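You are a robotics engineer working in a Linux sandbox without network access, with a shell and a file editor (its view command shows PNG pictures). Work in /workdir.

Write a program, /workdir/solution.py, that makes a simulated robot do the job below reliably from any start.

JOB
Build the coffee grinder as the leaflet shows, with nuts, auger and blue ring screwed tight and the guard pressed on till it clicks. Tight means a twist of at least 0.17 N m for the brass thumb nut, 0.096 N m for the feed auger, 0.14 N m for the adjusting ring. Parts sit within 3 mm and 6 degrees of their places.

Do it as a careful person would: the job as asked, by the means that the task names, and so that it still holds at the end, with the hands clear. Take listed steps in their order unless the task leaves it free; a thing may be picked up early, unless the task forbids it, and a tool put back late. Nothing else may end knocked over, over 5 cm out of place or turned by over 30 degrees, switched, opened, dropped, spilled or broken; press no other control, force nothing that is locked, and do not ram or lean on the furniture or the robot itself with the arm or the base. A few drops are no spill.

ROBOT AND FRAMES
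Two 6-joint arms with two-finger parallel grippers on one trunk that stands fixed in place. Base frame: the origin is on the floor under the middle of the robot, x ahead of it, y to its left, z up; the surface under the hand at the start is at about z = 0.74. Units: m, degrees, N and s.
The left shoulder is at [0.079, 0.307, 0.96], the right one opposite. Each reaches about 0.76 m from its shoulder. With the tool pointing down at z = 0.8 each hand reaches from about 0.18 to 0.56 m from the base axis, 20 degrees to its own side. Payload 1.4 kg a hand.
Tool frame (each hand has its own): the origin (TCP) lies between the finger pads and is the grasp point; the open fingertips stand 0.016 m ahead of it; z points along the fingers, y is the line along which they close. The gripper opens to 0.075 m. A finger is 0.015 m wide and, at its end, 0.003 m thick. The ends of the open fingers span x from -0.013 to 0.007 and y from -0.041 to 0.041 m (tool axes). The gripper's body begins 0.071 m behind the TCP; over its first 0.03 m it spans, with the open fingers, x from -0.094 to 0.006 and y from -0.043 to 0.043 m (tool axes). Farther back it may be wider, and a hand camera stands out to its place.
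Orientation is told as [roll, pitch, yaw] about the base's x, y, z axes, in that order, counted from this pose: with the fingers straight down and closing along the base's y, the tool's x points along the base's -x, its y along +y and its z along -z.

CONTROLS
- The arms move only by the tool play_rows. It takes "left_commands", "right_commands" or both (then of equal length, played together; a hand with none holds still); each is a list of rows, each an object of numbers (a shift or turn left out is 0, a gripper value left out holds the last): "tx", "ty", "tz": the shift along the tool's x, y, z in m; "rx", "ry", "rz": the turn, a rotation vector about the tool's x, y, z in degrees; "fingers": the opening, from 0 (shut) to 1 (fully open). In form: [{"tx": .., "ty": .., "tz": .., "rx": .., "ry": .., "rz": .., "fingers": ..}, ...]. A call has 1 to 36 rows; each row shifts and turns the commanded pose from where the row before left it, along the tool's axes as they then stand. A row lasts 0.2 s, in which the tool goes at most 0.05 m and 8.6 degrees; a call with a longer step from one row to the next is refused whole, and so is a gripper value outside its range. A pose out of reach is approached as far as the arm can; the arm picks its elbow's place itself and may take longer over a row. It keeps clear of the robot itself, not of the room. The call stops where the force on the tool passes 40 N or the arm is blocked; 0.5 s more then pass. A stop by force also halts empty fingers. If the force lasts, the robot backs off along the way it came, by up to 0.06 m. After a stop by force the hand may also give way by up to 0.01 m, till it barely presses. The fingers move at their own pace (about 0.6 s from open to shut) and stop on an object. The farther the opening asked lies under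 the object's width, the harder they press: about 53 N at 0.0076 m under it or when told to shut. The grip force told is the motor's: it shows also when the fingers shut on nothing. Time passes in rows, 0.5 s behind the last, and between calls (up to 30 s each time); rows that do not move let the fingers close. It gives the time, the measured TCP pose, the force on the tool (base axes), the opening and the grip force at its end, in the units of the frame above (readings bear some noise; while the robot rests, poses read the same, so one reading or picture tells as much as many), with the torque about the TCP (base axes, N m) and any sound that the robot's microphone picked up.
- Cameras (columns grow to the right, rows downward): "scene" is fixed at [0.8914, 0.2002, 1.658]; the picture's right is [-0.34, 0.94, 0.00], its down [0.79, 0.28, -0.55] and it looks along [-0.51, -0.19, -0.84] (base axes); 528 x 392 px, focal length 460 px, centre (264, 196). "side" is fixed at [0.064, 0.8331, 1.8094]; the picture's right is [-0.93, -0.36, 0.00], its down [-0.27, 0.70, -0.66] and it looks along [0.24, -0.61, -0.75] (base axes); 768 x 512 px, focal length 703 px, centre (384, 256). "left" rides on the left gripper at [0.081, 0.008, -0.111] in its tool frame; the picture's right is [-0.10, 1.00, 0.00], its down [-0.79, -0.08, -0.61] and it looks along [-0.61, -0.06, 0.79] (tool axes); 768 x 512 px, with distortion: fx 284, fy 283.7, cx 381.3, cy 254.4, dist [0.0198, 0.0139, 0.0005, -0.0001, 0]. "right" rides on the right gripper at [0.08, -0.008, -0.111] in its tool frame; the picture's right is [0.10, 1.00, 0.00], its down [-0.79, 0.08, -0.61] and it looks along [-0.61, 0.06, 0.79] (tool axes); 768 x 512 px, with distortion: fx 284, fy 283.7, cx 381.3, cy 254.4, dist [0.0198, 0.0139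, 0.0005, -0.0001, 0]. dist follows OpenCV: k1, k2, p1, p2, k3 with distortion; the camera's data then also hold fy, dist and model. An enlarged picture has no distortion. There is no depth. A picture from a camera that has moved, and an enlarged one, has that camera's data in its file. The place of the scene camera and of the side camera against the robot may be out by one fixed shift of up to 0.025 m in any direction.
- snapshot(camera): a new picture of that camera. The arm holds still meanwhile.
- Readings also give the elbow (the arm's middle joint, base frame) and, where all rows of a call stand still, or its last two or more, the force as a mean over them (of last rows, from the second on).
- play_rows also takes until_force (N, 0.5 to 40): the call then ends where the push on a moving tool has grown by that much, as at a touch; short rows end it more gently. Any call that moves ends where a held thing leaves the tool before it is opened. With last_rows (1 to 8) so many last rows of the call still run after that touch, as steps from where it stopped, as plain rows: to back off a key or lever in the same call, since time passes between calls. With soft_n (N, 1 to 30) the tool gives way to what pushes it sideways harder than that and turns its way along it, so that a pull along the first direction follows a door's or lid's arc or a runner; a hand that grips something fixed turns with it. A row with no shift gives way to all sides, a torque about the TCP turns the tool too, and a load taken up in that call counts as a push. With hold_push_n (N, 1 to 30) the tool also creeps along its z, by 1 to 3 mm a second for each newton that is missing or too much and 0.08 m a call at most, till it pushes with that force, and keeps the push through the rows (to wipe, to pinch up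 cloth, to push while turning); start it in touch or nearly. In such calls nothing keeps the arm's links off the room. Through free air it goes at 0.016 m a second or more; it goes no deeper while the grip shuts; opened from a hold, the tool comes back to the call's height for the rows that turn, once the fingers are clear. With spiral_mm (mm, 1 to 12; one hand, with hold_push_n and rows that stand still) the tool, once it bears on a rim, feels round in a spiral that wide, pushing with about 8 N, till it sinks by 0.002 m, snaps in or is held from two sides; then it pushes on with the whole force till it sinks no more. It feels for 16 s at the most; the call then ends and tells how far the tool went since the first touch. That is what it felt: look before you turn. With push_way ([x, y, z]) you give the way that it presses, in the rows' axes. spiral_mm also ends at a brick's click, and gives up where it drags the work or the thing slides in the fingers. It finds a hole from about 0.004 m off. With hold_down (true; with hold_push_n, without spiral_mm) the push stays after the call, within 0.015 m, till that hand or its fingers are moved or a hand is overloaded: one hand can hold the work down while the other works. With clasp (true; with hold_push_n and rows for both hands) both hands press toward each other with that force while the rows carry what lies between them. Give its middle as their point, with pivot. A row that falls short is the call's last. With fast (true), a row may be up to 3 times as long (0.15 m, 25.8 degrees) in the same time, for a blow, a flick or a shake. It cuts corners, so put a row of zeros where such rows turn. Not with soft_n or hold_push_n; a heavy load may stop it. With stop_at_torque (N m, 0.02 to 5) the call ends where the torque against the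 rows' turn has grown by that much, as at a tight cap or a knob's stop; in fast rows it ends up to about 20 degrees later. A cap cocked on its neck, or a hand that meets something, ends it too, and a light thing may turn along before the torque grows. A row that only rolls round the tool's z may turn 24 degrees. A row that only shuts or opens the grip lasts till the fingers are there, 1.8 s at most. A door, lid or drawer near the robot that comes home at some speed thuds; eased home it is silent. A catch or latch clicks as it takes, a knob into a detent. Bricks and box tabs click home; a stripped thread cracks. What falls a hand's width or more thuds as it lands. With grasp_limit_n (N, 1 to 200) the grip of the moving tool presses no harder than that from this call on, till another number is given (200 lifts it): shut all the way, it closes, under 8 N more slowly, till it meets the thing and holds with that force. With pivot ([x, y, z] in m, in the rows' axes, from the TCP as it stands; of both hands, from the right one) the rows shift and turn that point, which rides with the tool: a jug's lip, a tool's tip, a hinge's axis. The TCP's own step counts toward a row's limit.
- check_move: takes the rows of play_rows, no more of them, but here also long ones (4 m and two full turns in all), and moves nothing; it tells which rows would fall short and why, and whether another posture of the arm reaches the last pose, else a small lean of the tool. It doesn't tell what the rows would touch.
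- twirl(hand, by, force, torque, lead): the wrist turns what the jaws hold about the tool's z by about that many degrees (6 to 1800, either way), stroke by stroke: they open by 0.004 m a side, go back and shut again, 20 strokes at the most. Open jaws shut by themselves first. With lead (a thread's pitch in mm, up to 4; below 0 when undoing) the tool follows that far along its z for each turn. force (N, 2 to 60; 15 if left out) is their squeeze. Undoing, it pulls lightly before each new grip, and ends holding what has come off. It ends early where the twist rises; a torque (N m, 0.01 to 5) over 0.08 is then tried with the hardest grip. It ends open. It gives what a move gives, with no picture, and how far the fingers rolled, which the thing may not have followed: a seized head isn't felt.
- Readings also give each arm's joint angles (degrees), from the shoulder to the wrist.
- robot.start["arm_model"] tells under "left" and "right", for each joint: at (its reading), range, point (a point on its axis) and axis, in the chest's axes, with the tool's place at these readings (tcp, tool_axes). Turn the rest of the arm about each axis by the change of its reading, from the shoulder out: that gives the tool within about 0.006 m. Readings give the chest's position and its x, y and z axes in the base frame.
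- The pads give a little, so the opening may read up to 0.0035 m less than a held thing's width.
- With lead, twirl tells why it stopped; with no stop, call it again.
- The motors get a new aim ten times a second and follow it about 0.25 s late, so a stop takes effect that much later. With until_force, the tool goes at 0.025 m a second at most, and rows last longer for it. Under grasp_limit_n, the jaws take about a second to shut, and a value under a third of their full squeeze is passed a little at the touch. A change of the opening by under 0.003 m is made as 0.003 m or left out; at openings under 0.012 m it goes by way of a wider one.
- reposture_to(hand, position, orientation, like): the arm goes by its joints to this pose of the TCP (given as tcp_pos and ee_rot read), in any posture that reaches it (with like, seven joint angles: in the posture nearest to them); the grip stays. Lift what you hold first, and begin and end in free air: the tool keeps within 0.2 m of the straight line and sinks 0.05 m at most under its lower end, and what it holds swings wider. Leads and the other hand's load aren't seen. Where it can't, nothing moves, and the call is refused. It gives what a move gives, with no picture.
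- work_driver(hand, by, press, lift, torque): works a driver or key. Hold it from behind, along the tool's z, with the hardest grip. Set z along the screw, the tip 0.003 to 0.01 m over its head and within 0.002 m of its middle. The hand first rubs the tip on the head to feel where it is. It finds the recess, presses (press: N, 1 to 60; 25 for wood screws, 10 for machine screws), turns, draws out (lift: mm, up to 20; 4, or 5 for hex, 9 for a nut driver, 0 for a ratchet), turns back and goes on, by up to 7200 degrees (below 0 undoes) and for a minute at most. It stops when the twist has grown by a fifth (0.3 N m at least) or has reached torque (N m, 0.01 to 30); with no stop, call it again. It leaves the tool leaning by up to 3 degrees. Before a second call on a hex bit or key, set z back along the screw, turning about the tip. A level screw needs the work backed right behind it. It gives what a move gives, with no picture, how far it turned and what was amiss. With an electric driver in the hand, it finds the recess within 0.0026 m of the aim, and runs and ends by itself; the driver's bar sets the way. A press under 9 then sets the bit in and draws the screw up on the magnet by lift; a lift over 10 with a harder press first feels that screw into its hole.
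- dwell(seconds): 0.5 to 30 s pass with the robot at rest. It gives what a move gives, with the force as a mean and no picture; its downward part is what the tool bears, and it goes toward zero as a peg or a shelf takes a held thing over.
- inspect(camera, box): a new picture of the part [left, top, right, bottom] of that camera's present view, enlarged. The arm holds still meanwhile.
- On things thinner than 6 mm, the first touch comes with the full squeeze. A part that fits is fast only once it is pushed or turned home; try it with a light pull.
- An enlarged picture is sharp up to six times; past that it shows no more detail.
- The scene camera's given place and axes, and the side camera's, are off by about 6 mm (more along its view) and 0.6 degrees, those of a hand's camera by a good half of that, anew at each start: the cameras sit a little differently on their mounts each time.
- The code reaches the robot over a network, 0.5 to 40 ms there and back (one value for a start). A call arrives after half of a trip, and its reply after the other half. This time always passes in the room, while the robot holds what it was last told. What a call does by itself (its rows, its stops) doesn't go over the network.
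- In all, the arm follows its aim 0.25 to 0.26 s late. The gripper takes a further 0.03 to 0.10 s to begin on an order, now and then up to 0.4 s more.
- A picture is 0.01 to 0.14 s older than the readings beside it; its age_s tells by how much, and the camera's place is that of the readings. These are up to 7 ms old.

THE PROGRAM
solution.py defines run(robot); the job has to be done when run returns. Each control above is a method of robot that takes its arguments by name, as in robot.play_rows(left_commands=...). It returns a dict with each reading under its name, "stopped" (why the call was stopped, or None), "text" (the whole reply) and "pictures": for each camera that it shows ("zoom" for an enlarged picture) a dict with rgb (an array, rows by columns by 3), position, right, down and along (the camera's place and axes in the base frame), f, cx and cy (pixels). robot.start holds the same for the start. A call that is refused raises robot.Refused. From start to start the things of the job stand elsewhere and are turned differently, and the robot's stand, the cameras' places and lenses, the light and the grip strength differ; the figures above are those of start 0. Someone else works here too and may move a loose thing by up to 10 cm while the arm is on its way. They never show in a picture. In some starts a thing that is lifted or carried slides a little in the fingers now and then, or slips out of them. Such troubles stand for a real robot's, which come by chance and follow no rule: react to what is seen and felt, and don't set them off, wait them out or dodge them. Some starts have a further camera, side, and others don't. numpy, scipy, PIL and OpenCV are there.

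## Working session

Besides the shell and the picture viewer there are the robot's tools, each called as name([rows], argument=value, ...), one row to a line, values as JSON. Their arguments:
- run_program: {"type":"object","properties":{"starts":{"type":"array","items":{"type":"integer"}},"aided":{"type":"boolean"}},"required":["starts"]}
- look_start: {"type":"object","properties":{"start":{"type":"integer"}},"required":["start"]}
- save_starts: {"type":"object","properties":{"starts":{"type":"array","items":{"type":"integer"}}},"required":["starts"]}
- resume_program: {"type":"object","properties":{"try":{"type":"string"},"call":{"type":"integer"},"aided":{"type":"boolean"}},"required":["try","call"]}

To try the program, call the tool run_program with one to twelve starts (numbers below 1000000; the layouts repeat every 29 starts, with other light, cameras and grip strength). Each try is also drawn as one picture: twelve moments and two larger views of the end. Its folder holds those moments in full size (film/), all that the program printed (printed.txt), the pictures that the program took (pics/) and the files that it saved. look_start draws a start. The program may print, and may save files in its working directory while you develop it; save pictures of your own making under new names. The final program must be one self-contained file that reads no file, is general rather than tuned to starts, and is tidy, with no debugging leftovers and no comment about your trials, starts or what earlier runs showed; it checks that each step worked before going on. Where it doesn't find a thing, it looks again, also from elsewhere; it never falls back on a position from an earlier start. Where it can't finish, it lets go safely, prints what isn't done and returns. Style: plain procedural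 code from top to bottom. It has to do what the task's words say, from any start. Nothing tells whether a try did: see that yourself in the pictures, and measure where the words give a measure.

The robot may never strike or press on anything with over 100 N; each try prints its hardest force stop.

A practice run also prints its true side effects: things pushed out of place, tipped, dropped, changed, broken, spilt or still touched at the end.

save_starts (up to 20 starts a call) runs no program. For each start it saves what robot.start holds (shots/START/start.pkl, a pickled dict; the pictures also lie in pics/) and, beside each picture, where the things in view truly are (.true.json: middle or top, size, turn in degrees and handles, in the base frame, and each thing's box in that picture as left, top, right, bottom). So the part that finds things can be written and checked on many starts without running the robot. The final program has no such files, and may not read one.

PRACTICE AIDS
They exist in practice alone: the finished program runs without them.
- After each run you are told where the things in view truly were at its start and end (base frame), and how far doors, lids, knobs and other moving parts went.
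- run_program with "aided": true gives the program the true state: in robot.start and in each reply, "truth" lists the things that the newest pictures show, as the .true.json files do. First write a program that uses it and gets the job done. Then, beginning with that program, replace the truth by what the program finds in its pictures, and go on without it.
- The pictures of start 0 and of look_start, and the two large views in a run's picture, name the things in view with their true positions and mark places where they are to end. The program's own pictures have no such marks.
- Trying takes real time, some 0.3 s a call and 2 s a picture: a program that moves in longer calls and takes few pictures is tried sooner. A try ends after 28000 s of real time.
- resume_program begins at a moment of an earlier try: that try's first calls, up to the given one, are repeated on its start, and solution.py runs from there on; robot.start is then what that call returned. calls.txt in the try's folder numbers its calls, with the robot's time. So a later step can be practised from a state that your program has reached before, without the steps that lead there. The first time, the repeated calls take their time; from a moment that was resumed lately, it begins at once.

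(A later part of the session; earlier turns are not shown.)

```bash
cd /workdir; cat src/40_calib* src/42_find*
```

```text
# ---------------------------------------------------------------- finding the arms' true geometry

def finger_outline(opening):
    ends = np.array([[(6, 2.93, 14), (6, 6.81, -8)], [(6, 8.71, -15), (6, 17.08, -35)],
                     [(-8, 0, 13.5), (-32, 1, -12)], [(4, 0.2, 16), (-4, 0.2, 16)],
                     [(5.2, 0.2, 15.6), (5.2, 1.6, 15.6)]]) + [0, opening / MM / 2, -0.5]
    return [wire(*pair * [1, side, 1]) for pair in ends for side in (-1, 1)]


def seat_camera(arm, views):
    """The fingers alone stay sharp in the mean of the pictures; they tell where the camera sits."""
    mean = np.mean([view.rgb for view in views], 0, dtype=np.float32)
    view = altered(arm.lens, rgb=mean, pose=arm.told_mount, opening=None)
    spread = (6 * MM,) * 3 + (0.02 * DEG,) * 3
    found = fit(finger_outline(0.075), np.eye(4), [view], 0.09, (3, 1.5, 0.8, 0.5, 0.4), spread)
    arm.seat = shifted(arm.told_mount, -found.pose[:3, 3] - arm.told_mount[:3, :2] @ found.shifts[0])
    arm.mount = arm.seat
    for view in views:
        view.pose = view.hand @ arm.mount


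def features(view):
    grey = cv2.createCLAHE(1.5, (4, 3)).apply(cv2.cvtColor(view.rgb, cv2.COLOR_RGB2GRAY))
    finder = cv2.SIFT_create(1300, contrastThreshold=0.025, enable_precise_upscale=True)
    keys, traits = finder.detectAndCompute(grey, 1 - cv2.dilate(hand_shadow(view, view), np.ones((25, 25), np.uint8)))
    return unit(camera_rays(view, [key.pt for key in keys])), np.sqrt(traits / traits.sum(1, keepdims=True))


def matched_rays(views):
    """For pairs of pictures, the rays (in camera axes) of the details that both show."""
    found = [features(view) for view in views]
    pairs = []
    for i, (rays_i, traits_i) in enumerate(found):
        for j, (rays_j, traits_j) in enumerate(found[:i]):
            alike = traits_i @ traits_j.T
            best, rows = alike.argmax(1), np.arange(len(alike))
            first = alike[rows, best]
            mutual = alike.argmax(0)[best] == rows
            alike[rows, best] = 0
            good = mutual & (1 - first < 0.6 * (1 - alike.max(1)))
            if good.sum() >= 8:
                pairs.append((i, j, rays_i[good], rays_j[best[good]]))
    return pairs


def calibrate(views, pairs, marks=()):
    """Finds the joints' zero errors, the cameras' tilts and the arms' stands that make the pictures agree.
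    A mark is a point of known height and the rays on which it was seen."""
    stand = [0.5 * MM, 0.5 * MM, 6 * MM, 0.7 * DEG, 0.9 * DEG, 0] if marks else [0] * 6
    own, first = [2 * DEG, DEG, DEG, 4 * DEG, 4 * DEG, 4 * DEG, 0.3 * DEG, 0.3 * DEG, 0.3 * DEG, *stand], 30 + 6 * len(views)
    spread = np.array(own * 2 + [0.04 * DEG] * 6 * len(views) + [20 * MM, 20 * MM, 0.4 * MM] * len(marks)) + 1e-7
    state = np.zeros(len(spread))
    state[:6], state[15:21] = [arm.offset for arm in job.arms]
    bent = [view.joints + sag(view.arm, view.joints) for view in views]
    for slack in (30, 30, 20, 12, 8, 5, 3, 2, 1.5, 1, 0.7, 0.7, 0.5, 0.5, 0.5)[5 if marks else 0:]:
        slopes, columns = [], []
        for arm, values in zip(job.arms, state[:30].reshape(2, 15)):
            arm.offset, arm.mount = values[:6], frame(turn(values[6:9])) @ arm.seat
            arm.stand = shifted(turned(np.eye(4), values[12:], arm.square[0]), values[9:12])
        for k, view in enumerate(views):
            arm, own = view.arm, np.arange(6) + 30 + 6 * k
            view.hand, points, axes = chain(arm, bent[k] + arm.offset + state[own])
            view.pose = view.hand @ arm.mount
            eye = view.pose[:3, 3]
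            slopes.append(np.hstack([jacobian(eye, points, axes), jacobian(eye, view.hand[:3, 3], view.hand[:3, :3].T),
                                     np.eye(6, 3), jacobian(eye, arm.square[0], np.eye(3)), jacobian(eye, points, axes)]))
            columns.append(np.concatenate([np.arange(15) + 15 * (arm is job.arms[1]), own]))
        terms, agree = [], 0
        for i, j, rays_i, rays_j in pairs:
            a, b = rays_i @ views[i].pose[:3, :3].T, rays_j @ views[j].pose[:3, :3].T
            gap = views[j].pose[:3, 3] - views[i].pose[:3, 3]
            across, side_a, side_b = cross(a, b), cross(b, gap), cross(gap, a)
            scale = views[i].f / slack / np.sqrt(dot(side_a, side_a) + dot(side_b, side_b))
            error = across @ gap * scale
            ahead = (dot(side_a, across) < 0) & (dot(side_b, across) > 0)
            slope = np.hstack([np.hstack([-across, cross(a, side_a)]) @ slopes[i],
                               np.hstack([across, cross(b, side_b)]) @ slopes[j]]) * scale[:, None]
            terms.append((np.concatenate([columns[i], columns[j]]), slope, error,
                          ahead / (1 + error ** 2) ** 2 * min(1.0, 60 / len(error))))
            agree += np.sum(ahead & (np.abs(error) < 2))
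        for k, (point, sightings) in enumerate(marks):
            own = np.arange(3) + first + 3 * k
            for i, ray in sightings:
                ray = views[i].pose[:3, :3] @ ray
                across = turn(swing(UP, -ray))[:, :2].T / (0.4 * MM * slack)
                lever = point + state[own] - views[i].pose[:3, 3]
                slope = np.hstack([across, np.hstack([-across, cross(across, lever)]) @ slopes[i]])
                error = across @ lever
                terms.append((np.concatenate([own, columns[i]]), slope, error, 1 / (1 + error ** 2 / 9)))
        normal, pull = np.diag(spread ** -2.0), -state / spread ** 2
        for used, slope, error, weight in terms:
            np.add.at(normal, (used[:, None], used), slope.T * weight @ slope)
            np.add.at(pull, used, -slope.T @ (weight * error))
        state = state + np.linalg.solve(normal, pull)
    return agree


# ---------------------------------------------------------------- finding things

def thing(kind, pose):
    return Record(kind=kind, pose=pose, seat=None, refused=[], score=0.0)


def parts_of(kind):
    return [item for item in job.things if item.kind is kind]


def built():
    return [item for item in job.things if item.seat is not None]


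def loose():
    return [item for item in job.things if item.seat is None]


def move_base(pose):
    for item in built():
        item.pose = pose @ item.seat


def centre_of(item):
    return carried(item.pose, item.kind.middle)


def extent(kind):
    return np.hypot(kind.radius, kind.height / 2)


def ground_height(points):
    """The height of table and boards under points, with the boards' edges smoothed."""
    flat = np.asarray(points) * [1, 1, 0] + UP * (TABLE + BOARD) / 2
    inside = [np.min(TRAY.solids[0].half[:2] - np.abs(carried(inverse(board.pose), flat)[..., :2]), -1)
              for board in job.boards]
    return TABLE + (BOARD - TABLE) * np.clip(0.5 + np.max(inside + [flat[..., 0] * 0 - 1], 0) / (12 * MM), 0, 1)


def open_pixels(view):
    if not hasattr(view, "open"):
        view.open = 1 - cv2.dilate(hand_shadow(view, view), np.ones((7, 7), np.uint8))
    return view.open


def steepest(views, points, count, values):
    """For each point, what values(view) holds at it in the views that look down on it best."""
    costs, found = [], []
    for view in views:
        pixels, way = pixels_of(view, points), points - view.pose[:3, 3]
        seen = (sample(open_pixels(view), pixels) > 0) & (way @ view.pose[:3, 2] > 0)
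        costs.append(np.where(seen, dot(way, way) / np.abs(way[..., 2]), np.inf).astype(np.float32))
        found.append(sample(values(view), pixels) * seen[..., None])
    return np.take_along_axis(np.array(found), np.argsort(costs, 0)[:count, ..., None], 0)


def views_on(views, point, radius, count):
    """The views that show the surroundings of a point best."""
    ring = point + np.array([level(angle) for angle in np.arange(8) * np.pi / 4] + [UP * 0]) * radius
    costs = []
    for view in views:
        way = point - view.pose[:3, 3]
        seen = np.mean(sample(open_pixels(view), pixels_of(view, ring)[None]) > 0) * (way @ view.pose[:3, 2] > 0)
        costs.append(dot(way, way) / abs(way[2]) / max(seen, 1e-3) ** 2)
    return [views[k] for k in np.argsort(costs)[:count] if costs[k] < 2]


def grid(low, high, step, height):
    x, y = np.meshgrid(np.arange(low[0], high[0], step), np.arange(low[1], high[1], step), indexing="ij")
    return np.dstack([x, y, x * 0 + height])


def tint(rgb):
    """Brightness, and red and blue against green, as logarithms."""
    return cv2.transform(cv2.log(rgb + np.float32(12)), np.array([[0, 1, 0], [1, -1, 0], [0, -1, 1.0]]))


def map_ground(views):
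    """Learns each camera's colour of the table, and finds the table's outline and the two boards."""
    cells = grid((0.14, -0.62), (0.84, 0.72), 4 * MM, BOARD)
    for arm in job.arms:
        colours = tint(steepest([view for view in views if view.arm is arm], cells, 1, lambda view: view.rgb)[0])
        colours = colours[(colours[..., 0] > 4.3) & (np.abs(cells[..., 1] - arm.side * 0.2) < 0.3)]
        arm.table = np.median(colours[colours[:, 1] < np.percentile(colours[:, 1], 10) + 0.12], 0)
    colours = steepest(views, cells, 1, lambda view: tint(view.rgb) - view.arm.table)[0]
    green = np.float32((np.abs(colours[..., 1]) < 0.1) & (np.abs(colours[..., 2]) < 0.15) & (colours[..., 0] > -1))
    wood = np.float32((colours[..., 1] > 0.12) & (colours[..., 2] < -0.12))
    shape, scores = grid((-0.2, -0.2), (0.2, 0.2), 4 * MM, 0) + [2 * MM, 2 * MM, 0], []
    yaws = np.arange(-30, 31, 2) * DEG
    for yaw in yaws:
        out = np.max(np.abs(shape @ turn(UP * yaw))[..., :2] - TRAY.solids[0].half[:2], -1)
        inner, outer = np.float32((out < 0) & (out > -0.04)), np.float32((out > 0) & (out < 0.025))
        scores.append(cv2.filter2D(wood, -1, inner / inner.sum()) + cv2.filter2D(green, -1, outer / outer.sum()))
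    scores, job.boards = np.array(scores), []
    for _ in range(2):
        k, i, j = np.unravel_index(scores.argmax(), scores.shape)
        scores[:, :, np.abs(cells[0, :, 1] - cells[i, j, 1]) < 0.3] = 0
        pose = frame(turn(UP * yaws[k]), [*cells[i, j, :2], TABLE])
        found = fit(TRAY.solids, pose, views_on(views, pose[:3, 3], 0.12, 6), 0.22, (3, 1.5), LYING_FLAT)
        job.boards.append(thing(TRAY, found.pose))
    job.boards.sort(key=lambda board: board.pose[1, 3])
    job.cells = cells
    job.table = cv2.morphologyEx(np.uint8(green + (ground_height(cells) > TABLE) > 0), cv2.MORPH_OPEN, np.ones((4, 4)))


def looks(view):
    """For each pixel: its tint against the table's, and how much more than plain ground or a straight edge it shows."""
    xx, xy, yy = cv2.split(cv2.GaussianBlur(slopes_of(view.rgb), (0, 0), 4))
    corners = np.sqrt(np.maximum((xx + yy) / 2 - cv2.magnitude((xx - yy) / 2, xy), 0))
    return np.dstack([tint(view.rgb) - view.arm.table, corners])


def chart(views, low, high):
    """What the pictures agree on, over the ground between two corners."""
    cells = grid(low, high, 3 * MM, 0)
    cells[..., 2] = ground_height(cells)
    values = np.median(steepest(views, cells + UP * 7 * MM, 3, looks), 0)
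    return Record(cells=cells, colour=values[..., :3], busy=np.minimum(values[..., 3], 0.04), views=views)


def colour_gap(kind, colour):
    return (((colour - kind.colour) / [0.4, 0.13, 0.17]) ** 2).sum(-1)


def likely_spots(kind, ground, allowed, count):
    blur = np.clip(0.6 * kind.radius, 4 * MM, 25 * MM) / (3 * MM)
    alike = np.float32(np.exp(-0.5 * colour_gap(kind, ground.colour)) * allowed)
    likely = cv2.GaussianBlur(alike, (0, 0), blur) * cv2.GaussianBlur(np.float32(ground.busy * allowed), (0, 0), blur) ** 2
    peaks = (likely == cv2.dilate(likely, np.ones((7, 7)))) & (likely > 0.01 * likely.max())
    return ground.cells[peaks][np.argsort(-likely[peaks])[:count]]


def resting_turns(kind):
    steps = {0: 1, 1: 40, 3: 12}[kind.folds]
    turns = [turn(UP * k * 2 * np.pi / steps / max(kind.folds, 1)) for k in range(steps)]
    for tilt in kind.tilts:
        steps = int(16 * np.sin(tilt * DEG) ** 0.7) or 1
        turns += [turn(level(k * 2 * np.pi / steps) * tilt * DEG) for k in range(steps)]
    return turns


def rough_outline(kind, eye, spacing):
    """The outline as from about that direction, kept for further use."""
    rise = round(angle_between(eye, UP) / (8 * DEG))
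    side = round(heading(eye) / (30 * DEG)) % 12 if kind.folds else 0
    if (rise, side, spacing) not in kind.outlines:
        eye_at = kind.middle + turn(UP * side * 30 * DEG) @ turn([0, rise * 8 * DEG, 0]) @ UP * 0.28
        kind.outlines[rise, side, spacing] = np.array(outline(kind.solids, eye_at, spacing))
    return kind.outlines[rise, side, spacing] @ turn(UP * (0 if kind.folds else -heading(eye)))


def edge_patches(views, centre, radius, grain):
    """Patches that tell, for eight directions, how surely such an edge runs near each pixel."""
    parts = [part for part in (patch(view, centre, radius, grain) for view in views) if part]
    for part in parts:
        maps = []
        for angle in np.arange(8) * np.pi / 8:
            strength = edge_strength(part.slopes, np.float32(np.cos(angle)), np.float32(np.sin(angle)))
            clear = cv2.dilate(strength ** 2 / (strength ** 2 + 0.03 ** 2), np.ones((2, 2)))
            clear = cv2.GaussianBlur(clear, (0, 0), 0.8) - 0.5 * cv2.GaussianBlur(clear, (0, 0), 5)
            maps.append(np.where(part.free > 0, clear, np.float32(0.05)))
        part.maps, part.grain = np.array(maps), grain
    return parts


def agreement(part, points, ways, moves):
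    """How well edges lie on those of a patch, for each of some shifts in pixels."""
    pixels, normals = projected_edges(part, points, ways)
    bins = np.int32(np.rint(np.arctan2(normals[:, 1], normals[:, 0]) / (np.pi / 8))) % 8
    strides = [1, part.free.shape[1]]
    spots = np.int32(np.rint(pixels)) @ strides + bins * part.free.size
    return part.maps.take(spots[:, None] + moves @ strides, mode="clip").mean(0)


def scan(kind, parts, centre, radius):
    """Slides the kind's outline over the ground round centre. Gives (score, pose) for each way that it may lie."""
    if not parts:
        return []
    places = grid(centre - radius, centre + radius + 1e-6, 1.5 * parts[0].grain, 0).reshape(-1, 3)
    places[:, 2] = ground_height(places)
    places = np.concatenate([places + UP * rise * MM for rise in ((0, 7) if kind in (WASHER, PADDLE, CONE) else (0,))])
    moves = [np.int32(np.rint(pixels_of(part, places + kind.middle) - pixels_of(part, centre + kind.middle)))
             for part in parts]
    found = []
    for rotation in resting_turns(kind):
        origin = -(kind.hull @ rotation[2]).min() * UP - (rotation @ kind.middle) * [1, 1, 0]
        pose, total = frame(rotation, centre + origin), 0
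        for part, move in zip(parts, moves):
            eye = carried(inverse(pose), part.pose[:3, 3]) - kind.middle
            points, ways = rough_outline(kind, eye, max(2 * MM, round(kind.radius / 6, 3)))
            total = total + agreement(part, carried(pose, points), ways @ rotation.T, move)
        found.append((total.max() / len(parts), frame(rotation, places[total.argmax()] + origin)))
    return sorted(found, key=lambda pair: -pair[0])


def slid(solids, pose, view, centre, radius, reach, cover=()):
    """The pose shifted across the line of sight to where a picture bears it out best."""
    grain = reach / 12
    for part in edge_patches([view], centre, radius + reach, grain):
        points, ways = outline(solids, carried(inverse(pose), view.pose[:3, 3]), 4 * grain, placed(cover, inverse(pose)))
        points, ways = carried(pose, points), ways @ pose[:3, :3].T
        seen = sample(part.free, pixels_of(part, points)[None])[0] > 0 if len(points) else []
        if np.any(seen):
            moves = np.mgrid[-12:13, -12:13].reshape(2, -1).T
            move = moves[np.argmax(agreement(part, points[seen], ways[seen], moves) - 2e-4 * dot(moves, moves))]
            depth = (centre - view.pose[:3, 3]) @ view.pose[:3, 2]
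            return shifted(pose, view.pose[:3, :2] @ move * depth / part.f)
    return pose


def colour_of(kind, pose, views):
    """A part's brightness, redness and blueness against those of the table."""
    inside = (kind.hull[::3] + kind.hull[::3][::-1] * 0.1) / 1.1
    inside = carried(pose, inside[clearance(kind.solids, inside) < 0])
    colours = []
    for view in views:
        pixels = pixels_of(view, inside)[None]
        colours.append((tint(sample(view.rgb, pixels)) - view.arm.table)[sample(open_pixels(view), pixels) > 0])
    return np.median(np.concatenate(colours + [np.zeros((1, 3))]), 0)


def rating(kind, found, views):
    """How well a fit's edges and colour bear the kind out."""
    return found.score - min(0.025 * colour_gap(kind, colour_of(kind, found.pose, views)), 0.3)


def best_fit(kind, poses, views, grains, spread, cover=(), slack=0.35 * MM):
    """Fits from each of the poses, a coil also turned, and refines the best at the finest grain."""
    radius = extent(kind) + kind.height / 2
    starts = [pose @ frame(turn(UP * spin)) for pose in poses for spin in kind.spins]
    if len(starts) == 1:
        return fit(kind.solids, starts[0], views, radius, grains, spread, cover, slack)
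    best = max((fit(kind.solids, pose, views, radius, grains[:-1], spread, cover, slack) for pose in starts),
               key=lambda guess: guess.score)
    return fit(kind.solids, best.pose, views, radius, grains[-2:], spread, cover, slack, best.shifts)


def refit(kind, pose, views, grains):
    return best_fit(kind, [pose], views, grains, LYING_ANYHOW if kind.tilts else LYING_FLAT)


def guesses(kind, views, spots, count):
    """Fits of the kind near the spots, the best first."""
    reach, scans = min(0.7 * kind.radius, 20 * MM) + 6 * MM, []
    grain = np.clip(kind.radius / 25, 1.2 * MM, 2.4 * MM)
    for spot in spots:
        near = views_on(views, spot, kind.radius, 4)
        for score, pose in scan(kind, edge_patches(near, spot, reach + extent(kind), grain), spot, reach)[:1]:
            scans.append((rating(kind, Record(score=score, pose=pose), near), pose, near))
    found = []
    for _, pose, near in sorted(scans, key=lambda entry: -entry[0])[:count]:
        found.append(refit(kind, pose, near, (grain / MM, grain / MM / 1.5)))
        found[-1].rating = rating(kind, found[-1], near)
    return sorted(found, key=lambda guess: -guess.rating)


def covered(item, points, margin):
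    """Whether the ground at the points lies under a thing or close to it."""
    if item.kind.folds:
        solids = placed(item.kind.solids, item.pose)
        gaps = [clearance(solids, points + UP * rise * MM) for rise in (2, 15, 23)]
        return (np.min(gaps, 0) < margin) | (flat_length(points - item.pose[:3, 3]) < 25 * MM)
    return flat_length(points - centre_of(item)) < item.kind.radius + margin


def beside_boards(points):
    return np.min([np.max(np.abs(carried(inverse(board.pose), points)[..., :2]) - TRAY.solids[0].half[:2], -1)
                   for board in job.boards], 0)


def find_base(views, spots, reach):
    """Finds the base, with what is built on it, round some spots."""
    whole = kind(BASE.name, BASE.colour, [solid for item in built() for solid in placed(item.kind.solids, item.seat)], folds=1)
    scans = []
    for spot in spots:
        scans += scan(whole, edge_patches(views_on(views, spot, 0.06, 4), spot, 0.125 + reach, 3 * MM), spot, reach)[:3]
    found = [fit(whole.solids, frame(pose[:3, :3], [*pose[:2, 3], TABLE]), views_on(views, pose[:3, 3], 0.06, 4), 0.16, (3, 2), LYING_FLAT)
             for _, pose in sorted(scans, key=lambda pair: -pair[0])[:5]]
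    move_base(max(found, key=lambda guess: guess.score).pose)


def find_parts(views, kinds):
    """Looks for the parts that are missing: on and round the boards, and round the places where any were lost."""
    ground = chart(views, (0.16, -0.6), (0.8, 0.68))
    off = np.abs(ground.cells - np.mean([board.pose[:3, 3] for board in job.boards], 0))
    allowed = (beside_boards(ground.cells) < 0.05) | ((off[..., 0] < 0.19) & (off[..., 1] < 0.2))
    for item in job.things:
        allowed &= ~covered(item, ground.cells, 4 * MM)
    for kind in kinds:
        lost = [centre_of(item) for item in job.lost if item.kind is kind]
        area = allowed | np.any([flat_length(ground.cells - centre) < 0.14 for centre in lost] + [allowed], 0)
        wanted = len(kind.seats) - len(parts_of(kind))
        spots = likely_spots(kind, ground, area, int(np.clip(0.15 / kind.radius, 3, 16)) + 4 * len(lost)) if wanted else []
        found = guesses(kind, views, spots, wanted + 2 + len(lost))
        for guess in found:
            guess.rating -= 0.12 * sum(flat_length(carried(guess.pose, kind.middle) - centre) < 12 * MM for centre in lost)
        for guess in sorted(found, key=lambda guess: -guess.rating):
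            item = thing(kind, guess.pose)
            if wanted and not any(covered(other, centre_of(item) * [1, 1, 0] + UP * BOARD, 2 * MM) for other in job.things):
                job.things.append(item)
                item.rating = guess.rating
                allowed &= ~covered(item, ground.cells, 4 * MM)
                wanted -= 1


def landmarks(item, views):
    """The middle of a thing that lies flat, put at its true height, and the rays on which the pictures show it."""
    kind, radius = item.kind, extent(item.kind) + item.kind.height / 2
    near = [view for view in views_on(views, centre_of(item), kind.radius / 2, 9) if norm(view.pose[:3, 3] - centre_of(item)) < 0.42]
    found = fit(kind.solids, item.pose, near, radius, (1.2, 0.8), LYING_FLAT, slack=0.8 * MM)
    point, sightings = carried(found.pose, kind.middle), []
    for k, shift in found.shifts.items():
        view = near[k]
        part = patch(view, found.pose[:3, 3], radius, 0.7 * MM)
        part.shift = shift
        own = fit_level(kind.solids, found.pose, [part], 0.7 * MM, [1e-6] * 6, slack=2 * MM, windows=(1.5, 1, 1))
        if own.score > 0.4 and own.count > 30:
            ray = (point - view.pose[:3, 3]) @ view.pose[:3, :3] + [*own.shifts[0], 0]
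            sightings.append(([other is view for other in views].index(True), unit(ray)))
    foot = TABLE if kind is BASE else ground_height(point) + (7 * MM if kind in (WASHER, PADDLE) else 0)
    return [(np.array([*point[:2], foot + kind.height / 2]), sightings)] if len(sightings) > 2 else []


def recalibrate(views, pairs):
    """Takes the things found so far as landmarks, and finds them again with the better geometry."""
    marks = [mark for item in job.things if slant(item.pose) < 4 * DEG
             and (item is job.base or beside_boards(centre_of(item)) < 0) for mark in landmarks(item, views)]
    items = job.boards + job.things
    nearest = [views_on(views, centre_of(item), item.kind.radius / 2, 5) for item in items]
    before = [[inverse(view.pose) @ item.pose for view in near] for item, near in zip(items, nearest)]
    calibrate(views, pairs, marks)
    for item, near, poses in zip(items, nearest, before):
        place = np.mean([(view.pose @ pose)[:3, 3] for view, pose in zip(near, poses)], 0)
        if slant(item.pose) < 4 * DEG:
            place[2] = TABLE if item.kind in (BASE, TRAY) else ground_height(place) + 7 * MM * (item.kind in (WASHER, PADDLE))
            item.pose = frame(turn(UP * heading(item.pose[:, 0])), place)
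        item.pose = refit(item.kind, frame(item.pose[:3, :3], place), near, (2.5, 1.5, 1)).pose
```

```bash
cd /workdir; cat src/50_plan* src/60_look*
```

```text
# ---------------------------------------------------------------- getting about

def things():
    held = [arm.held for arm in job.arms]
    return [item for item in job.things if item not in held]


def other(arm):
    return job.arms[arm is job.arms[0]]


def floor_under(points):
    """The height of the tallest thing within a finger's length of each point."""
    floor = np.full(points.shape[:-1], BOARD + 20 * MM)
    for item in things():
        top = (item.kind.hull[::5] @ item.pose[2, :3]).max() + item.pose[2, 3]
        floor = np.maximum(floor, top - 2 * np.maximum(flat_length(points - centre_of(item)) - item.kind.radius - 0.03, 0))
    return floor


def hand_points(arm, pose):
    points = gripper_corners(arm.opening)
    if arm.held:
        points = np.concatenate([points, carried(arm.held.grasp, arm.held.kind.hull[::15])])
    return carried(pose, points)


def headroom(arm, pose):
    points = hand_points(arm, pose)
    return np.min(points[:, 2] - floor_under(points))


def arm_points(arm, joints):
    pose, points, _ = chain(arm, joints)
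    return np.concatenate([hand_points(arm, pose), points[3:], [(points[2] + points[3]) / 2]])


def arms_apart(arm, joints, rival_joints):
    return np.linalg.norm(arm_points(arm, joints)[:, None] - arm_points(other(arm), rival_joints), axis=-1).min()


def park(arm):
    travel(arm, tool_pose([0.25, arm.side * 0.42, 0.95], 0), polite=False, pace=2)


def travel(arm, goal, opening=None, polite=True, pace=1):
    """Goes to a pose by the joints, with the shoulder raising the hand over all that lies between."""
    start, end = true_joints(arm), joint_path(arm, [goal])[0]
    path = np.linspace(start, end, 9)
    for joints in path:
        for _ in range(8):
            pose, points, _ = chain(arm, joints)
            missing = 18 * MM - headroom(arm, pose)
            if missing < 2 * MM:
                break
            joints[1] -= missing / flat_length(pose[:3, 3] - points[1])
    if polite and min(arms_apart(arm, joints, true_joints(other(arm))) for joints in [*path, end]) < 0.09:
        park(other(arm))
    follow(arm, [*path, end], opening, learn=True, pace=pace)


def viewpoint(arm, point, yaw, distance, leans=(20, 30, 10, 40, 0, 50)):
    """A pose with the fingers pointing at point, as nearly along yaw (from the arm's own bearing) as can be had."""
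    for extra in (0, 0.04, 0.09):
        for share in (1, 0.7, 0.4, 0):
            for lean in leans:
                pose = tool_pose(point, bearing(arm, point) + share * yaw, lean * DEG) @ frame(None, -UP * (distance + extra))
                if postures(arm, pose)[1] > 0 and headroom(arm, pose) > 10 * MM:
                    return pose
    raise Failed("the %s hand finds no place to look from" % arm.name)


# ---------------------------------------------------------------- choosing grasps

SPINS = np.arange(0, 360, 5) * DEG
LEANS = np.arange(-180, 180, 5) * DEG
GRASP_TURNS = np.array([[tool_pose([0, 0, 0], spin, lean) for lean in LEANS] for spin in SPINS])
BITES = (7 * MM, 5 * MM, 3 * MM, 1.5 * MM)
SPARE = 9 * MM
HOVER = 5 * MM


def grasp_table(kind):
    """Tool poses in a part's axes by grip, spin and lean; each grip's width and how little it is liked."""
    table, widths, dislike = [], [], []
    for rank, grip in enumerate(kind.grips):
        for bite in BITES:
            table.append(GRASP_TURNS.copy())
            table[-1][..., :3, 3] = grip[:3] - GRASP_TURNS[..., :3, 2] * (TIP - bite)
            widths.append(grip[3])
            dislike.append(2 * min(rank, 2) + 4 * MM / bite)
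    return np.array(table), widths, np.array(dislike)


def strain(arm, poses, width, rise, margin=0.0):
    """What it costs to stand at each pose and to rise from it; infinite where that can't be done."""
    cost = np.full(poses.shape[:-2], np.inf)
    down = poses[..., 2, 2] < -0.4
    poses = poses[down]
    lowest = (poses[:, 2, :3] @ gripper_corners(width + SPARE).T + poses[:, 2, 3:]
             - np.tile([0, 0, 2, 8, 8, 8, 8, 8, 8, 8], 2) * MM).min(1)
    joints, room = postures(arm, poses)
    room = np.minimum(room, postures(arm, frame(None, UP * rise) @ poses)[1]) - margin
    lowest -= ground_height(poses[:, :3, 3])
    lean = np.arccos(np.clip(-poses[:, 2, 2], -1, 1))
    own = (lean / (30 * DEG)) ** 2 + (lean / (12 * DEG) - 1.8).clip(0, 1.6) ** 2 + ((joints[:, 4] - np.pi / 2) / (25 * DEG)) ** 2
    own += (joints[:, 5] / (80 * DEG)) ** 2 + 1.5 * np.exp(-room.clip(0) / (8 * DEG)) + 0.8 * poses[:, 2, 0]
    cost[down] = np.where((room > 0) & (lowest > 0.5 * MM), own + np.exp(-lowest.clip(0) / (2 * MM)), np.inf)
    return cost


def cloud_near(point, skip):
    clouds = [carried(item.pose, item.kind.hull) for item in things() + job.fittings
              if item is not skip and flat_length(centre_of(item) - point) < 0.16 + item.kind.radius]
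    cloud = np.concatenate(clouds + [[UP * 9]])
    return cloud[(flat_length(cloud - point) < 0.06) | (np.arange(len(cloud)) % 3 == 0)]


def room_at(pose, opening, cloud):
    return clearance([gripper(pose, opening)], cloud).min()


def cramp(pose, width, cloud, own):
    """What the nearness of other things adds to a pick's cost."""
    room = np.inf
    for rise, spare in ((0, SPARE), (0, 2 * MM), (8 * MM, SPARE), (22 * MM, SPARE)):
        at = shifted(pose, UP * rise)
        room = min(room, room_at(at, width + spare, own) + (1 if rise or spare == SPARE else 4) * MM)
        if room > 1.5 * MM:
            room = min(room, room_at(at, width + spare, cloud))
        if room < 1.5 * MM:
            return np.inf
    return 3 * np.exp(-(room - 1.5 * MM) / (1.5 * MM))


def stop_height(pose, width, cloud, most):
    """How far above its seat a part has to be let go for the fingers to keep clear."""
    def clear(stop):
        return all(room_at(shifted(pose, UP * (stop + rise)), width + spare, cloud) > 1 * MM
                   for rise, spare in ((0, 5 * MM), (0, 0), (6 * MM, 5 * MM), (20 * MM, 5 * MM)))

    if clear(0):
        return 0.0
    if most <= 0 or not clear(most):
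        return np.inf
    low, high = 0.0, most
    while high - low > 0.7 * MM:
        low, high = (low, (low + high) / 2) if clear((low + high) / 2) else ((low + high) / 2, high)
    return high


def plan_with(arm, item, goal, entry, slants, bound):
    """The arm's best way to take a thing to goal, which it may reach turned as its folds allow, and slanted."""
    kind, folds = item.kind, item.kind.folds or len(SPINS)
    table, widths, dislike = grasp_table(kind)
    picks, places = item.pose @ table, goal @ table
    pick = np.array([strain(arm, poses, width, 30 * MM) for poses, width in zip(picks, widths)]) + dislike[:, None, None]
    if not np.isfinite(pick).any():
        return None
    place = np.array([strain(arm, poses, width, entry + 20 * MM, 3 * DEG) for poses, width in zip(places, widths)])
    for bad_arm, bad in item.refused:
        if bad_arm is arm:
            pick += 4 * (dot(picks[..., :3, 0], bad[:3, 0]) > 0.94)
    own, around, there = carried(item.pose, kind.hull), cloud_near(centre_of(item), item), cloud_near(goal[:3, 3], item)
    picked, stops, best = set(), {}, None
    for _ in range(1500):
        best_pick, best_place = [costs.reshape(len(table), folds, -1, len(LEANS)).min(1) for costs in (pick, place)]
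        total = np.array([best_pick + np.roll(best_place, -step, 2) + abs(step) for step in slants])
        which, grip, spin, lean = np.unravel_index(total.argmin(), total.shape)
        if total.min() >= bound:
            break
        period, end_lean = len(SPINS) // folds, (lean + slants[which]) % len(LEANS)
        start = grip, spin + period * pick[grip, spin::period, lean].argmin(), lean
        end = grip, spin + period * place[grip, spin::period, end_lean].argmin(), end_lean
        before = pick[start] + place[end]
        if start not in picked:
            picked.add(start)
            pick[start] += cramp(picks[start], widths[grip], around, own)
        if end not in stops and np.isfinite(pick[start]):
            stops[end] = stop_height(places[end], widths[grip], there, entry - 3 * MM)
            place[end] += 1.2 * np.sqrt(stops[end] / (20 * MM))
        cost = total.min() + pick[start] + place[end] - before
        if cost < bound:
            bound = cost - 0.8
            best = Record(arm=arm, cost=cost, pick=picks[start], place=places[end], width=widths[grip],
                          stop=stops[end], grasp=inverse(table[start]))
    return best


def plan(item, goal, entry=0.0, slants=(0,)):
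    best = None
    for arm in sorted(job.arms, key=lambda arm: span(arm, centre_of(item))):
        best = plan_with(arm, item, goal, entry, slants, best.cost if best else np.inf) or best
    return best


def free_room(skip, zone=None):
    """A map of the distance to the nearest other thing, and one of the distance to a step or the edge of the work area."""
    taken = np.zeros(job.table.shape, bool) if zone is None else zone.copy()
    for item in things() + job.fittings:
        if item is not skip:
            taken[cell_of(carried(item.pose, item.kind.hull))] = True
    between_boards = (job.cells[..., 1] > job.boards[0].pose[1, 3]) & (job.cells[..., 1] < job.boards[1].pose[1, 3])
    beside = beside_boards(job.cells)
    even = (beside < 0) | ((beside > 4 * MM) & between_boards & (cv2.erode(job.table, np.ones((25, 25))) > 0))
    return [cv2.distanceTransform(np.uint8(mask), cv2.DIST_L2, 5) * 4 * MM for mask in (~taken, even)]


def cell_of(points):
    index = np.int32(np.rint((points - job.cells[0, 0])[..., :2] / (4 * MM)))
    return tuple(np.moveaxis(np.clip(index, 0, np.array(job.table.shape) - 1), -1, 0))


def free_places(item, zone=None):
    """Poses in which a part could be set down: handy for either hand or for both. One that stands on its head is laid down."""
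    kind, cells = item.kind, job.cells[::2, ::2].reshape(-1, 3)
    gap, even = free_room(item, zone)
    spans = [np.maximum(flat_length(cells - arm.square[0]), 0.34) for arm in job.arms]
    turns = [turn(UP * yaw * DEG) for yaw in {0: [0], 1: range(0, 360, 45), 3: (0, 40, 80)}[kind.folds]]
    if slant(item.pose) > 130 * DEG:
        turns = [turn(UP * yaw * DEG) @ turn([0, np.pi / 2, 0]) for yaw in range(0, 360, 45)]
    poses = []
    for rotation in turns:
        hull = (kind.hull - kind.middle) @ rotation.T
        foot = hull[hull[:, 2] < hull[:, 2].min() + 0.5 * MM]
        room = gap[cell_of(cells[:, None] + hull[::len(hull) // 60 + 1])].min(1)
        fits = (room > 11 * MM) & (even[cell_of(cells[:, None] + foot[::len(foot) // 30 + 1])].min(1) > 7 * MM)
        dislike = 2.5 * np.maximum(30 * MM - room, 0) + 0.1 * flat_length(cells - centre_of(item))
        for k in {np.argmin(np.where(fits, cost + dislike, np.inf)) for cost in (*spans, np.maximum(*spans))}:
            if fits[k]:
                middle = np.array([*cells[k, :2], ground_height(cells[k]) - hull[:, 2].min()])
                poses.append(frame(rotation, middle - rotation @ kind.middle))
    return poses


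def plan_staging(item, number, bound, zone=None):
    """The best way to set a part down somewhere else first, if all in all that costs less than bound."""
    kind, best, options = item.kind, None, []
    home, seat = item.pose, seat_of(kind, number)
    for pose in free_places(item, zone):
        item.pose = pose
        onward = plan(item, seat, kind.entry) if zone is None and slant(pose) < DEG else None
        options.append((onward.cost if onward else 20 + 10 * min(span(arm, pose[:3, 3]) for arm in job.arms), pose))
    item.pose = home
    for onward, pose in sorted(options, key=lambda option: option[0]):
        way = plan(item, pose, slants=(-2, -1, 0, 1, 2) if slant(home) > 30 * DEG else (0,)) if onward + 1.5 < bound else None
        if way and onward + 1 + 0.3 * way.cost < bound:
            bound, best = onward + 1 + 0.3 * way.cost, way
    return best


# ---------------------------------------------------------------- looking

SURVEY = [(0.32, 0.44, 0.93, 10, -5, 0), (0.45, 0.48, 0.92, 75, 10, 0), (0.47, 0.42, 0.93, -20, 15, 14),
          (0.47, 0.32, 0.93, 85, 0, -10), (0.56, 0.30, 0.92, 5, 28, -10), (0.52, 0.13, 0.92, 25, 25, 5),
          (0.45, 0.20, 0.93, -90, 0, 0), (0.42, 0.04, 0.92, -45, 10, 15), (0.38, 0.08, 0.93, 50, 0, 0),
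          (0.29, 0.18, 0.91, 15, -18, -10)]


def tour(arm, stray=0.0):
    """Pictures of the arm's half of the table from many sides; stray varies the viewpoints."""
    views = []
    for x, y, z, yaw, lean, roll in SURVEY:
        pose = tool_pose([x, arm.side * y, z], arm.side * yaw * DEG, lean * DEG, arm.side * roll * DEG)
        varied = turned(shifted(pose, job.random.uniform(-stray, stray, 3) * [1, 1, 0]),
                        UP * job.random.uniform(-stray, stray) * 10, pose[:3, 3])
        travel(arm, varied if postures(arm, varied)[1] > 0 else pose, OPEN, pace=2)
        views.append(look(arm))
    park(arm)
    return views


def survey():
    """Finds the arms' true geometry, the boards, the base and the parts."""
    views = [arm.lens for arm in job.arms]
    for arm in job.arms:
        park(arm)
    for arm in job.arms:
        views += tour(arm)
        seat_camera(arm, [view for view in views if view.arm is arm])
    pairs = matched_rays(views)
    calibrate(views, pairs)
    map_ground(views)
    job.things.append(job.base)
    middle = np.mean([board.pose[:3, 3] for board in job.boards], 0)
    find_base(views, [middle + [ahead, 0, 0] for ahead in (-0.03, 0.05, 0.13)], 0.045)
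    find_parts(views, LARGE)
    recalibrate(views, pairs)
    find_parts(views, SMALL)
    job.fittings = [thing(kind, board.pose @ frame(None, np.array([x, y, 8]) * MM))
                    for board, fittings in zip(job.boards, BOARD_FITTINGS) for kind, x, y in fittings]


def search(kind):
    """Looks over the table again, from other viewpoints, and finds the base and all loose parts afresh."""
    job.searches += 1
    views = [view for arm in job.arms for view in tour(arm, 0.04)]
    job.things = built()
    find_base(views, [job.base.pose[:3, 3] + [x, y, 0] for x, y in ((0, 0), (-0.06, -0.06), (-0.06, 0.06), (0.06, -0.06), (0.06, 0.06))], 0.05)
    kinds = LARGE + SMALL
    find_parts(views, sorted(kinds, key=lambda other: other is not kind) if job.searches % 2 == 0 else kinds)


def ball(centre, radius):
    return centre + unit(np.random.default_rng(0).normal(size=(60, 3))) * radius


def solids_of(items):
    return [solid for item in items for solid in placed(item.kind.solids, item.pose)]


def fine_grains(kind):
    return (2, 1.2, 0.7, 0.45) if kind.radius > 35 * MM else (1.2, 0.7, 0.4, 0.25)


def views_round(point, radius, distance):
    """Enlarged pictures of a place from two sides."""
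    arm, views = min(job.arms, key=lambda arm: span(arm, point)), []
    yaws = (np.array([-40, 40]) + job.random.uniform(-12, 12)) * DEG
    for yaw in yaws[::-1] if arm.side * arm.joints[5] < 0 else yaws:
        travel(arm, viewpoint(arm, point, yaw, distance), OPEN, pace=2)
        views.append(look_at(arm, ball(point, radius)))
    return views


def study(item):
    """Looks at a loose part closely. Tells how well the pictures bear it out."""
    return recognise(item, views_round(centre_of(item), extent(item.kind) + 16 * MM, 0.06 + 0.8 * item.kind.radius))


def study_base():
    centre = job.base.pose[:3, 3].copy()
    views = views_round(centre + UP * 30 * MM, 0.13, 0.16)
    find_base(views, [centre], 0.015)
    move_base(fit(BASE.solids, job.base.pose, views, 0.16, (1.2, 0.8), LYING_FLAT, slack=0.7 * MM).pose)


def rest_height(kind, pose):
    """How far a part's lowest point lies over the ground, or over its pegs."""
    points = carried(pose, kind.hull)
    height = np.min(points[:, 2] - ground_height(points))
    return height - 7 * MM * (kind in (WASHER, PADDLE, CONE) and height > 3.5 * MM)


def righted(kind, pose):
    """The nearest pose in which a part stands or lies on flat ground."""
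    pose = turned(pose, -unit(cross(UP, pose[:3, 2])) * wrap(slant(pose), np.pi / 2), carried(pose, kind.middle))
    return shifted(pose, -UP * rest_height(kind, pose))


def recognise(item, views):
    """Finds from close pictures where a loose part is and how it lies."""
    kind, centre, grains = item.kind, centre_of(item), fine_grains(item.kind)
    scans = scan(kind, edge_patches(views, centre, extent(kind) + 10 * MM, grains[1] * MM), centre, 8 * MM)
    poses = [item.pose]
    for tilt in (0, *kind.tilts):
        poses += [pose for _, pose in scans if abs(slant(pose) - tilt * DEG) < DEG][:2 if tilt else 1]
    best = best_fit(kind, poses, views, grains, LYING_ANYHOW, slack=0.7 * MM)
    if kind in (NUT, AUGER):
        flipped = best.pose @ turned(np.eye(4), [np.pi, 0, 0], kind.middle)
        best = best_fit(kind, [best.pose, flipped], views, grains, LYING_ANYHOW, slack=0.7 * MM)
    flat = best_fit(kind, [righted(kind, best.pose)], views, grains, RESTING, slack=0.7 * MM)
    on_edge = abs(beside_boards(carried(best.pose, kind.middle))) < kind.radius + 2 * MM
    if flat.score > best.score * (0.93 if on_edge else 0.75):
        best = flat
    item.pose, item.score = best.pose, best.score
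    return rating(kind, best, views)


def fit_assembly(view, point, cover):
    """Where a picture shows the base with what is built on it."""
    solids = [solid for item in built() for solid in placed(item.kind.solids, item.seat)]
    start = frame(turn(UP * heading(job.base.pose[:, 0])), [*job.base.pose[:2, 3], TABLE])
    spread = (4 * MM, 4 * MM, 1 * MM, 0.3 * DEG, 0.3 * DEG, 2 * DEG)
    start = slid(solids, start, view, point, 0.12, 14 * MM, cover)
    sight = point - view.pose[:3, 3]
    start = shifted(start, sight * (TABLE - start[2, 3]) / sight[2] * (sight[2] < -0.6 * norm(sight)))
    return fit(solids, start, [view], 0.16, (1.2, 0.6), spread, cover, slack=0.01 * MM)


def watch(arm, point):
    """Lets the other hand look on from its own side."""
    watcher = other(arm)
    for distance in (0.27, 0.33, 0.4):
        pose = viewpoint(watcher, point, -watcher.side * 25 * DEG, distance, (45, 35, 55, 25))
        if arms_apart(watcher, joint_path(watcher, [pose])[0], true_joints(arm)) > 0.1:
            break
    if angle_between(hand_pose(watcher)[:3, 2], point - hand_pose(watcher)[:3, 3]) > 14 * DEG or watcher.opening < 0.07:
        travel(watcher, pose, OPEN, polite=False, pace=2)


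def two_views(arm, point, radius):
    """Pictures of the work by both hands, made to agree on the assembly. Tells also what covers the work in them."""
    hand = hand_pose(arm)
    cover = [gripper(hand, arm.opening)] + (placed(arm.held.kind.solids, hand @ arm.held.grasp) if arm.held else [])
    views = [look_at(eye, ball(point, radius)) for eye in (arm, other(arm))]
    for view in views:
        found = fit_assembly(view, point, cover)
        view.score = found.score
        if view.arm is arm:
            if found.score < 0.25:
                job.base.score = 0.0
                raise Failed("the base isn't where it was")
            move_base(found.pose)
        else:
            change = job.base.pose @ inverse(found.pose)
            view.pose, view.hand = change @ view.pose, change @ view.hand
    return views


def sight_held(arm):
    """Finds how a part that hangs over its seat sits in the fingers, and where the seat is."""
    item, kind = arm.held, arm.held.kind
    views = two_views(arm, carried(hand_pose(arm) @ item.grasp, -UP * 12 * MM), max(kind.radius + 10 * MM, 45 * MM))
    to_tool = inverse(views[0].hand)
    local = [altered(view, pose=to_tool @ view.pose, hand=to_tool @ view.hand) for view in views]
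    cover = [gripper(np.eye(4), arm.opening)] + placed(solids_of(built()), to_tool)
    spread = (2.5 * MM, 0.6 * MM, 2.5 * MM, 2 * DEG, 6 * DEG, 3 * DEG)
    sight = unit((carried(item.grasp, kind.middle) - arm.mount[:3, 3]) * [1, 0, 1])
    found = [fit(kind.solids, shifted(item.grasp, shift * MM), local, extent(kind) + kind.height / 2, fine_grains(kind), spread,
                 cover, 0.15 * MM) for shift in (0 * sight, 5 * sight, -5 * sight, 4 * UP)]
    best = max(found, key=lambda guess: (guess.score - 0.2) * guess.count ** 0.3 * (1.08 if guess is found[0] else 1))
    item.grasp = best.pose
    return best.score


def sight_seated(arm, item, seat, expected, highest):
    """Finds how far over its seat a part stands on its pin, and how clearly the pictures show it there."""
    kind = item.kind
    spin = heading((inverse(seat) @ item.pose)[:, 0]) * bool(kind.folds)
    place, item.seat = inverse(job.base.pose) @ seat @ frame(turn(UP * spin)), None
    views = two_views(arm, seat[:3, 3] + kind.middle, max(kind.radius + 10 * MM, 45 * MM))
    cover = [gripper(hand_pose(arm), arm.opening)] + solids_of(built())
    spread, found = (0.25 * MM, 0.25 * MM, 1.5 * MM, 1.5 * DEG, 1.5 * DEG, 2 * DEG), []
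    for heights in ([expected], np.arange(0, max(highest, 0) + 2.4 * MM, 2.5 * MM)):
        poses = [shifted(job.base.pose @ place, UP * height) for height in heights]
        found.append(best_fit(kind, poses, views, fine_grains(kind)[1:], spread, cover, 0.15 * MM))
    best = found[int(found[1].score > found[0].score + 0.06)]
    item.pose, item.seat = best.pose, inverse(job.base.pose) @ best.pose
    return item.seat[2, 3] - place[2, 3], best.score
```

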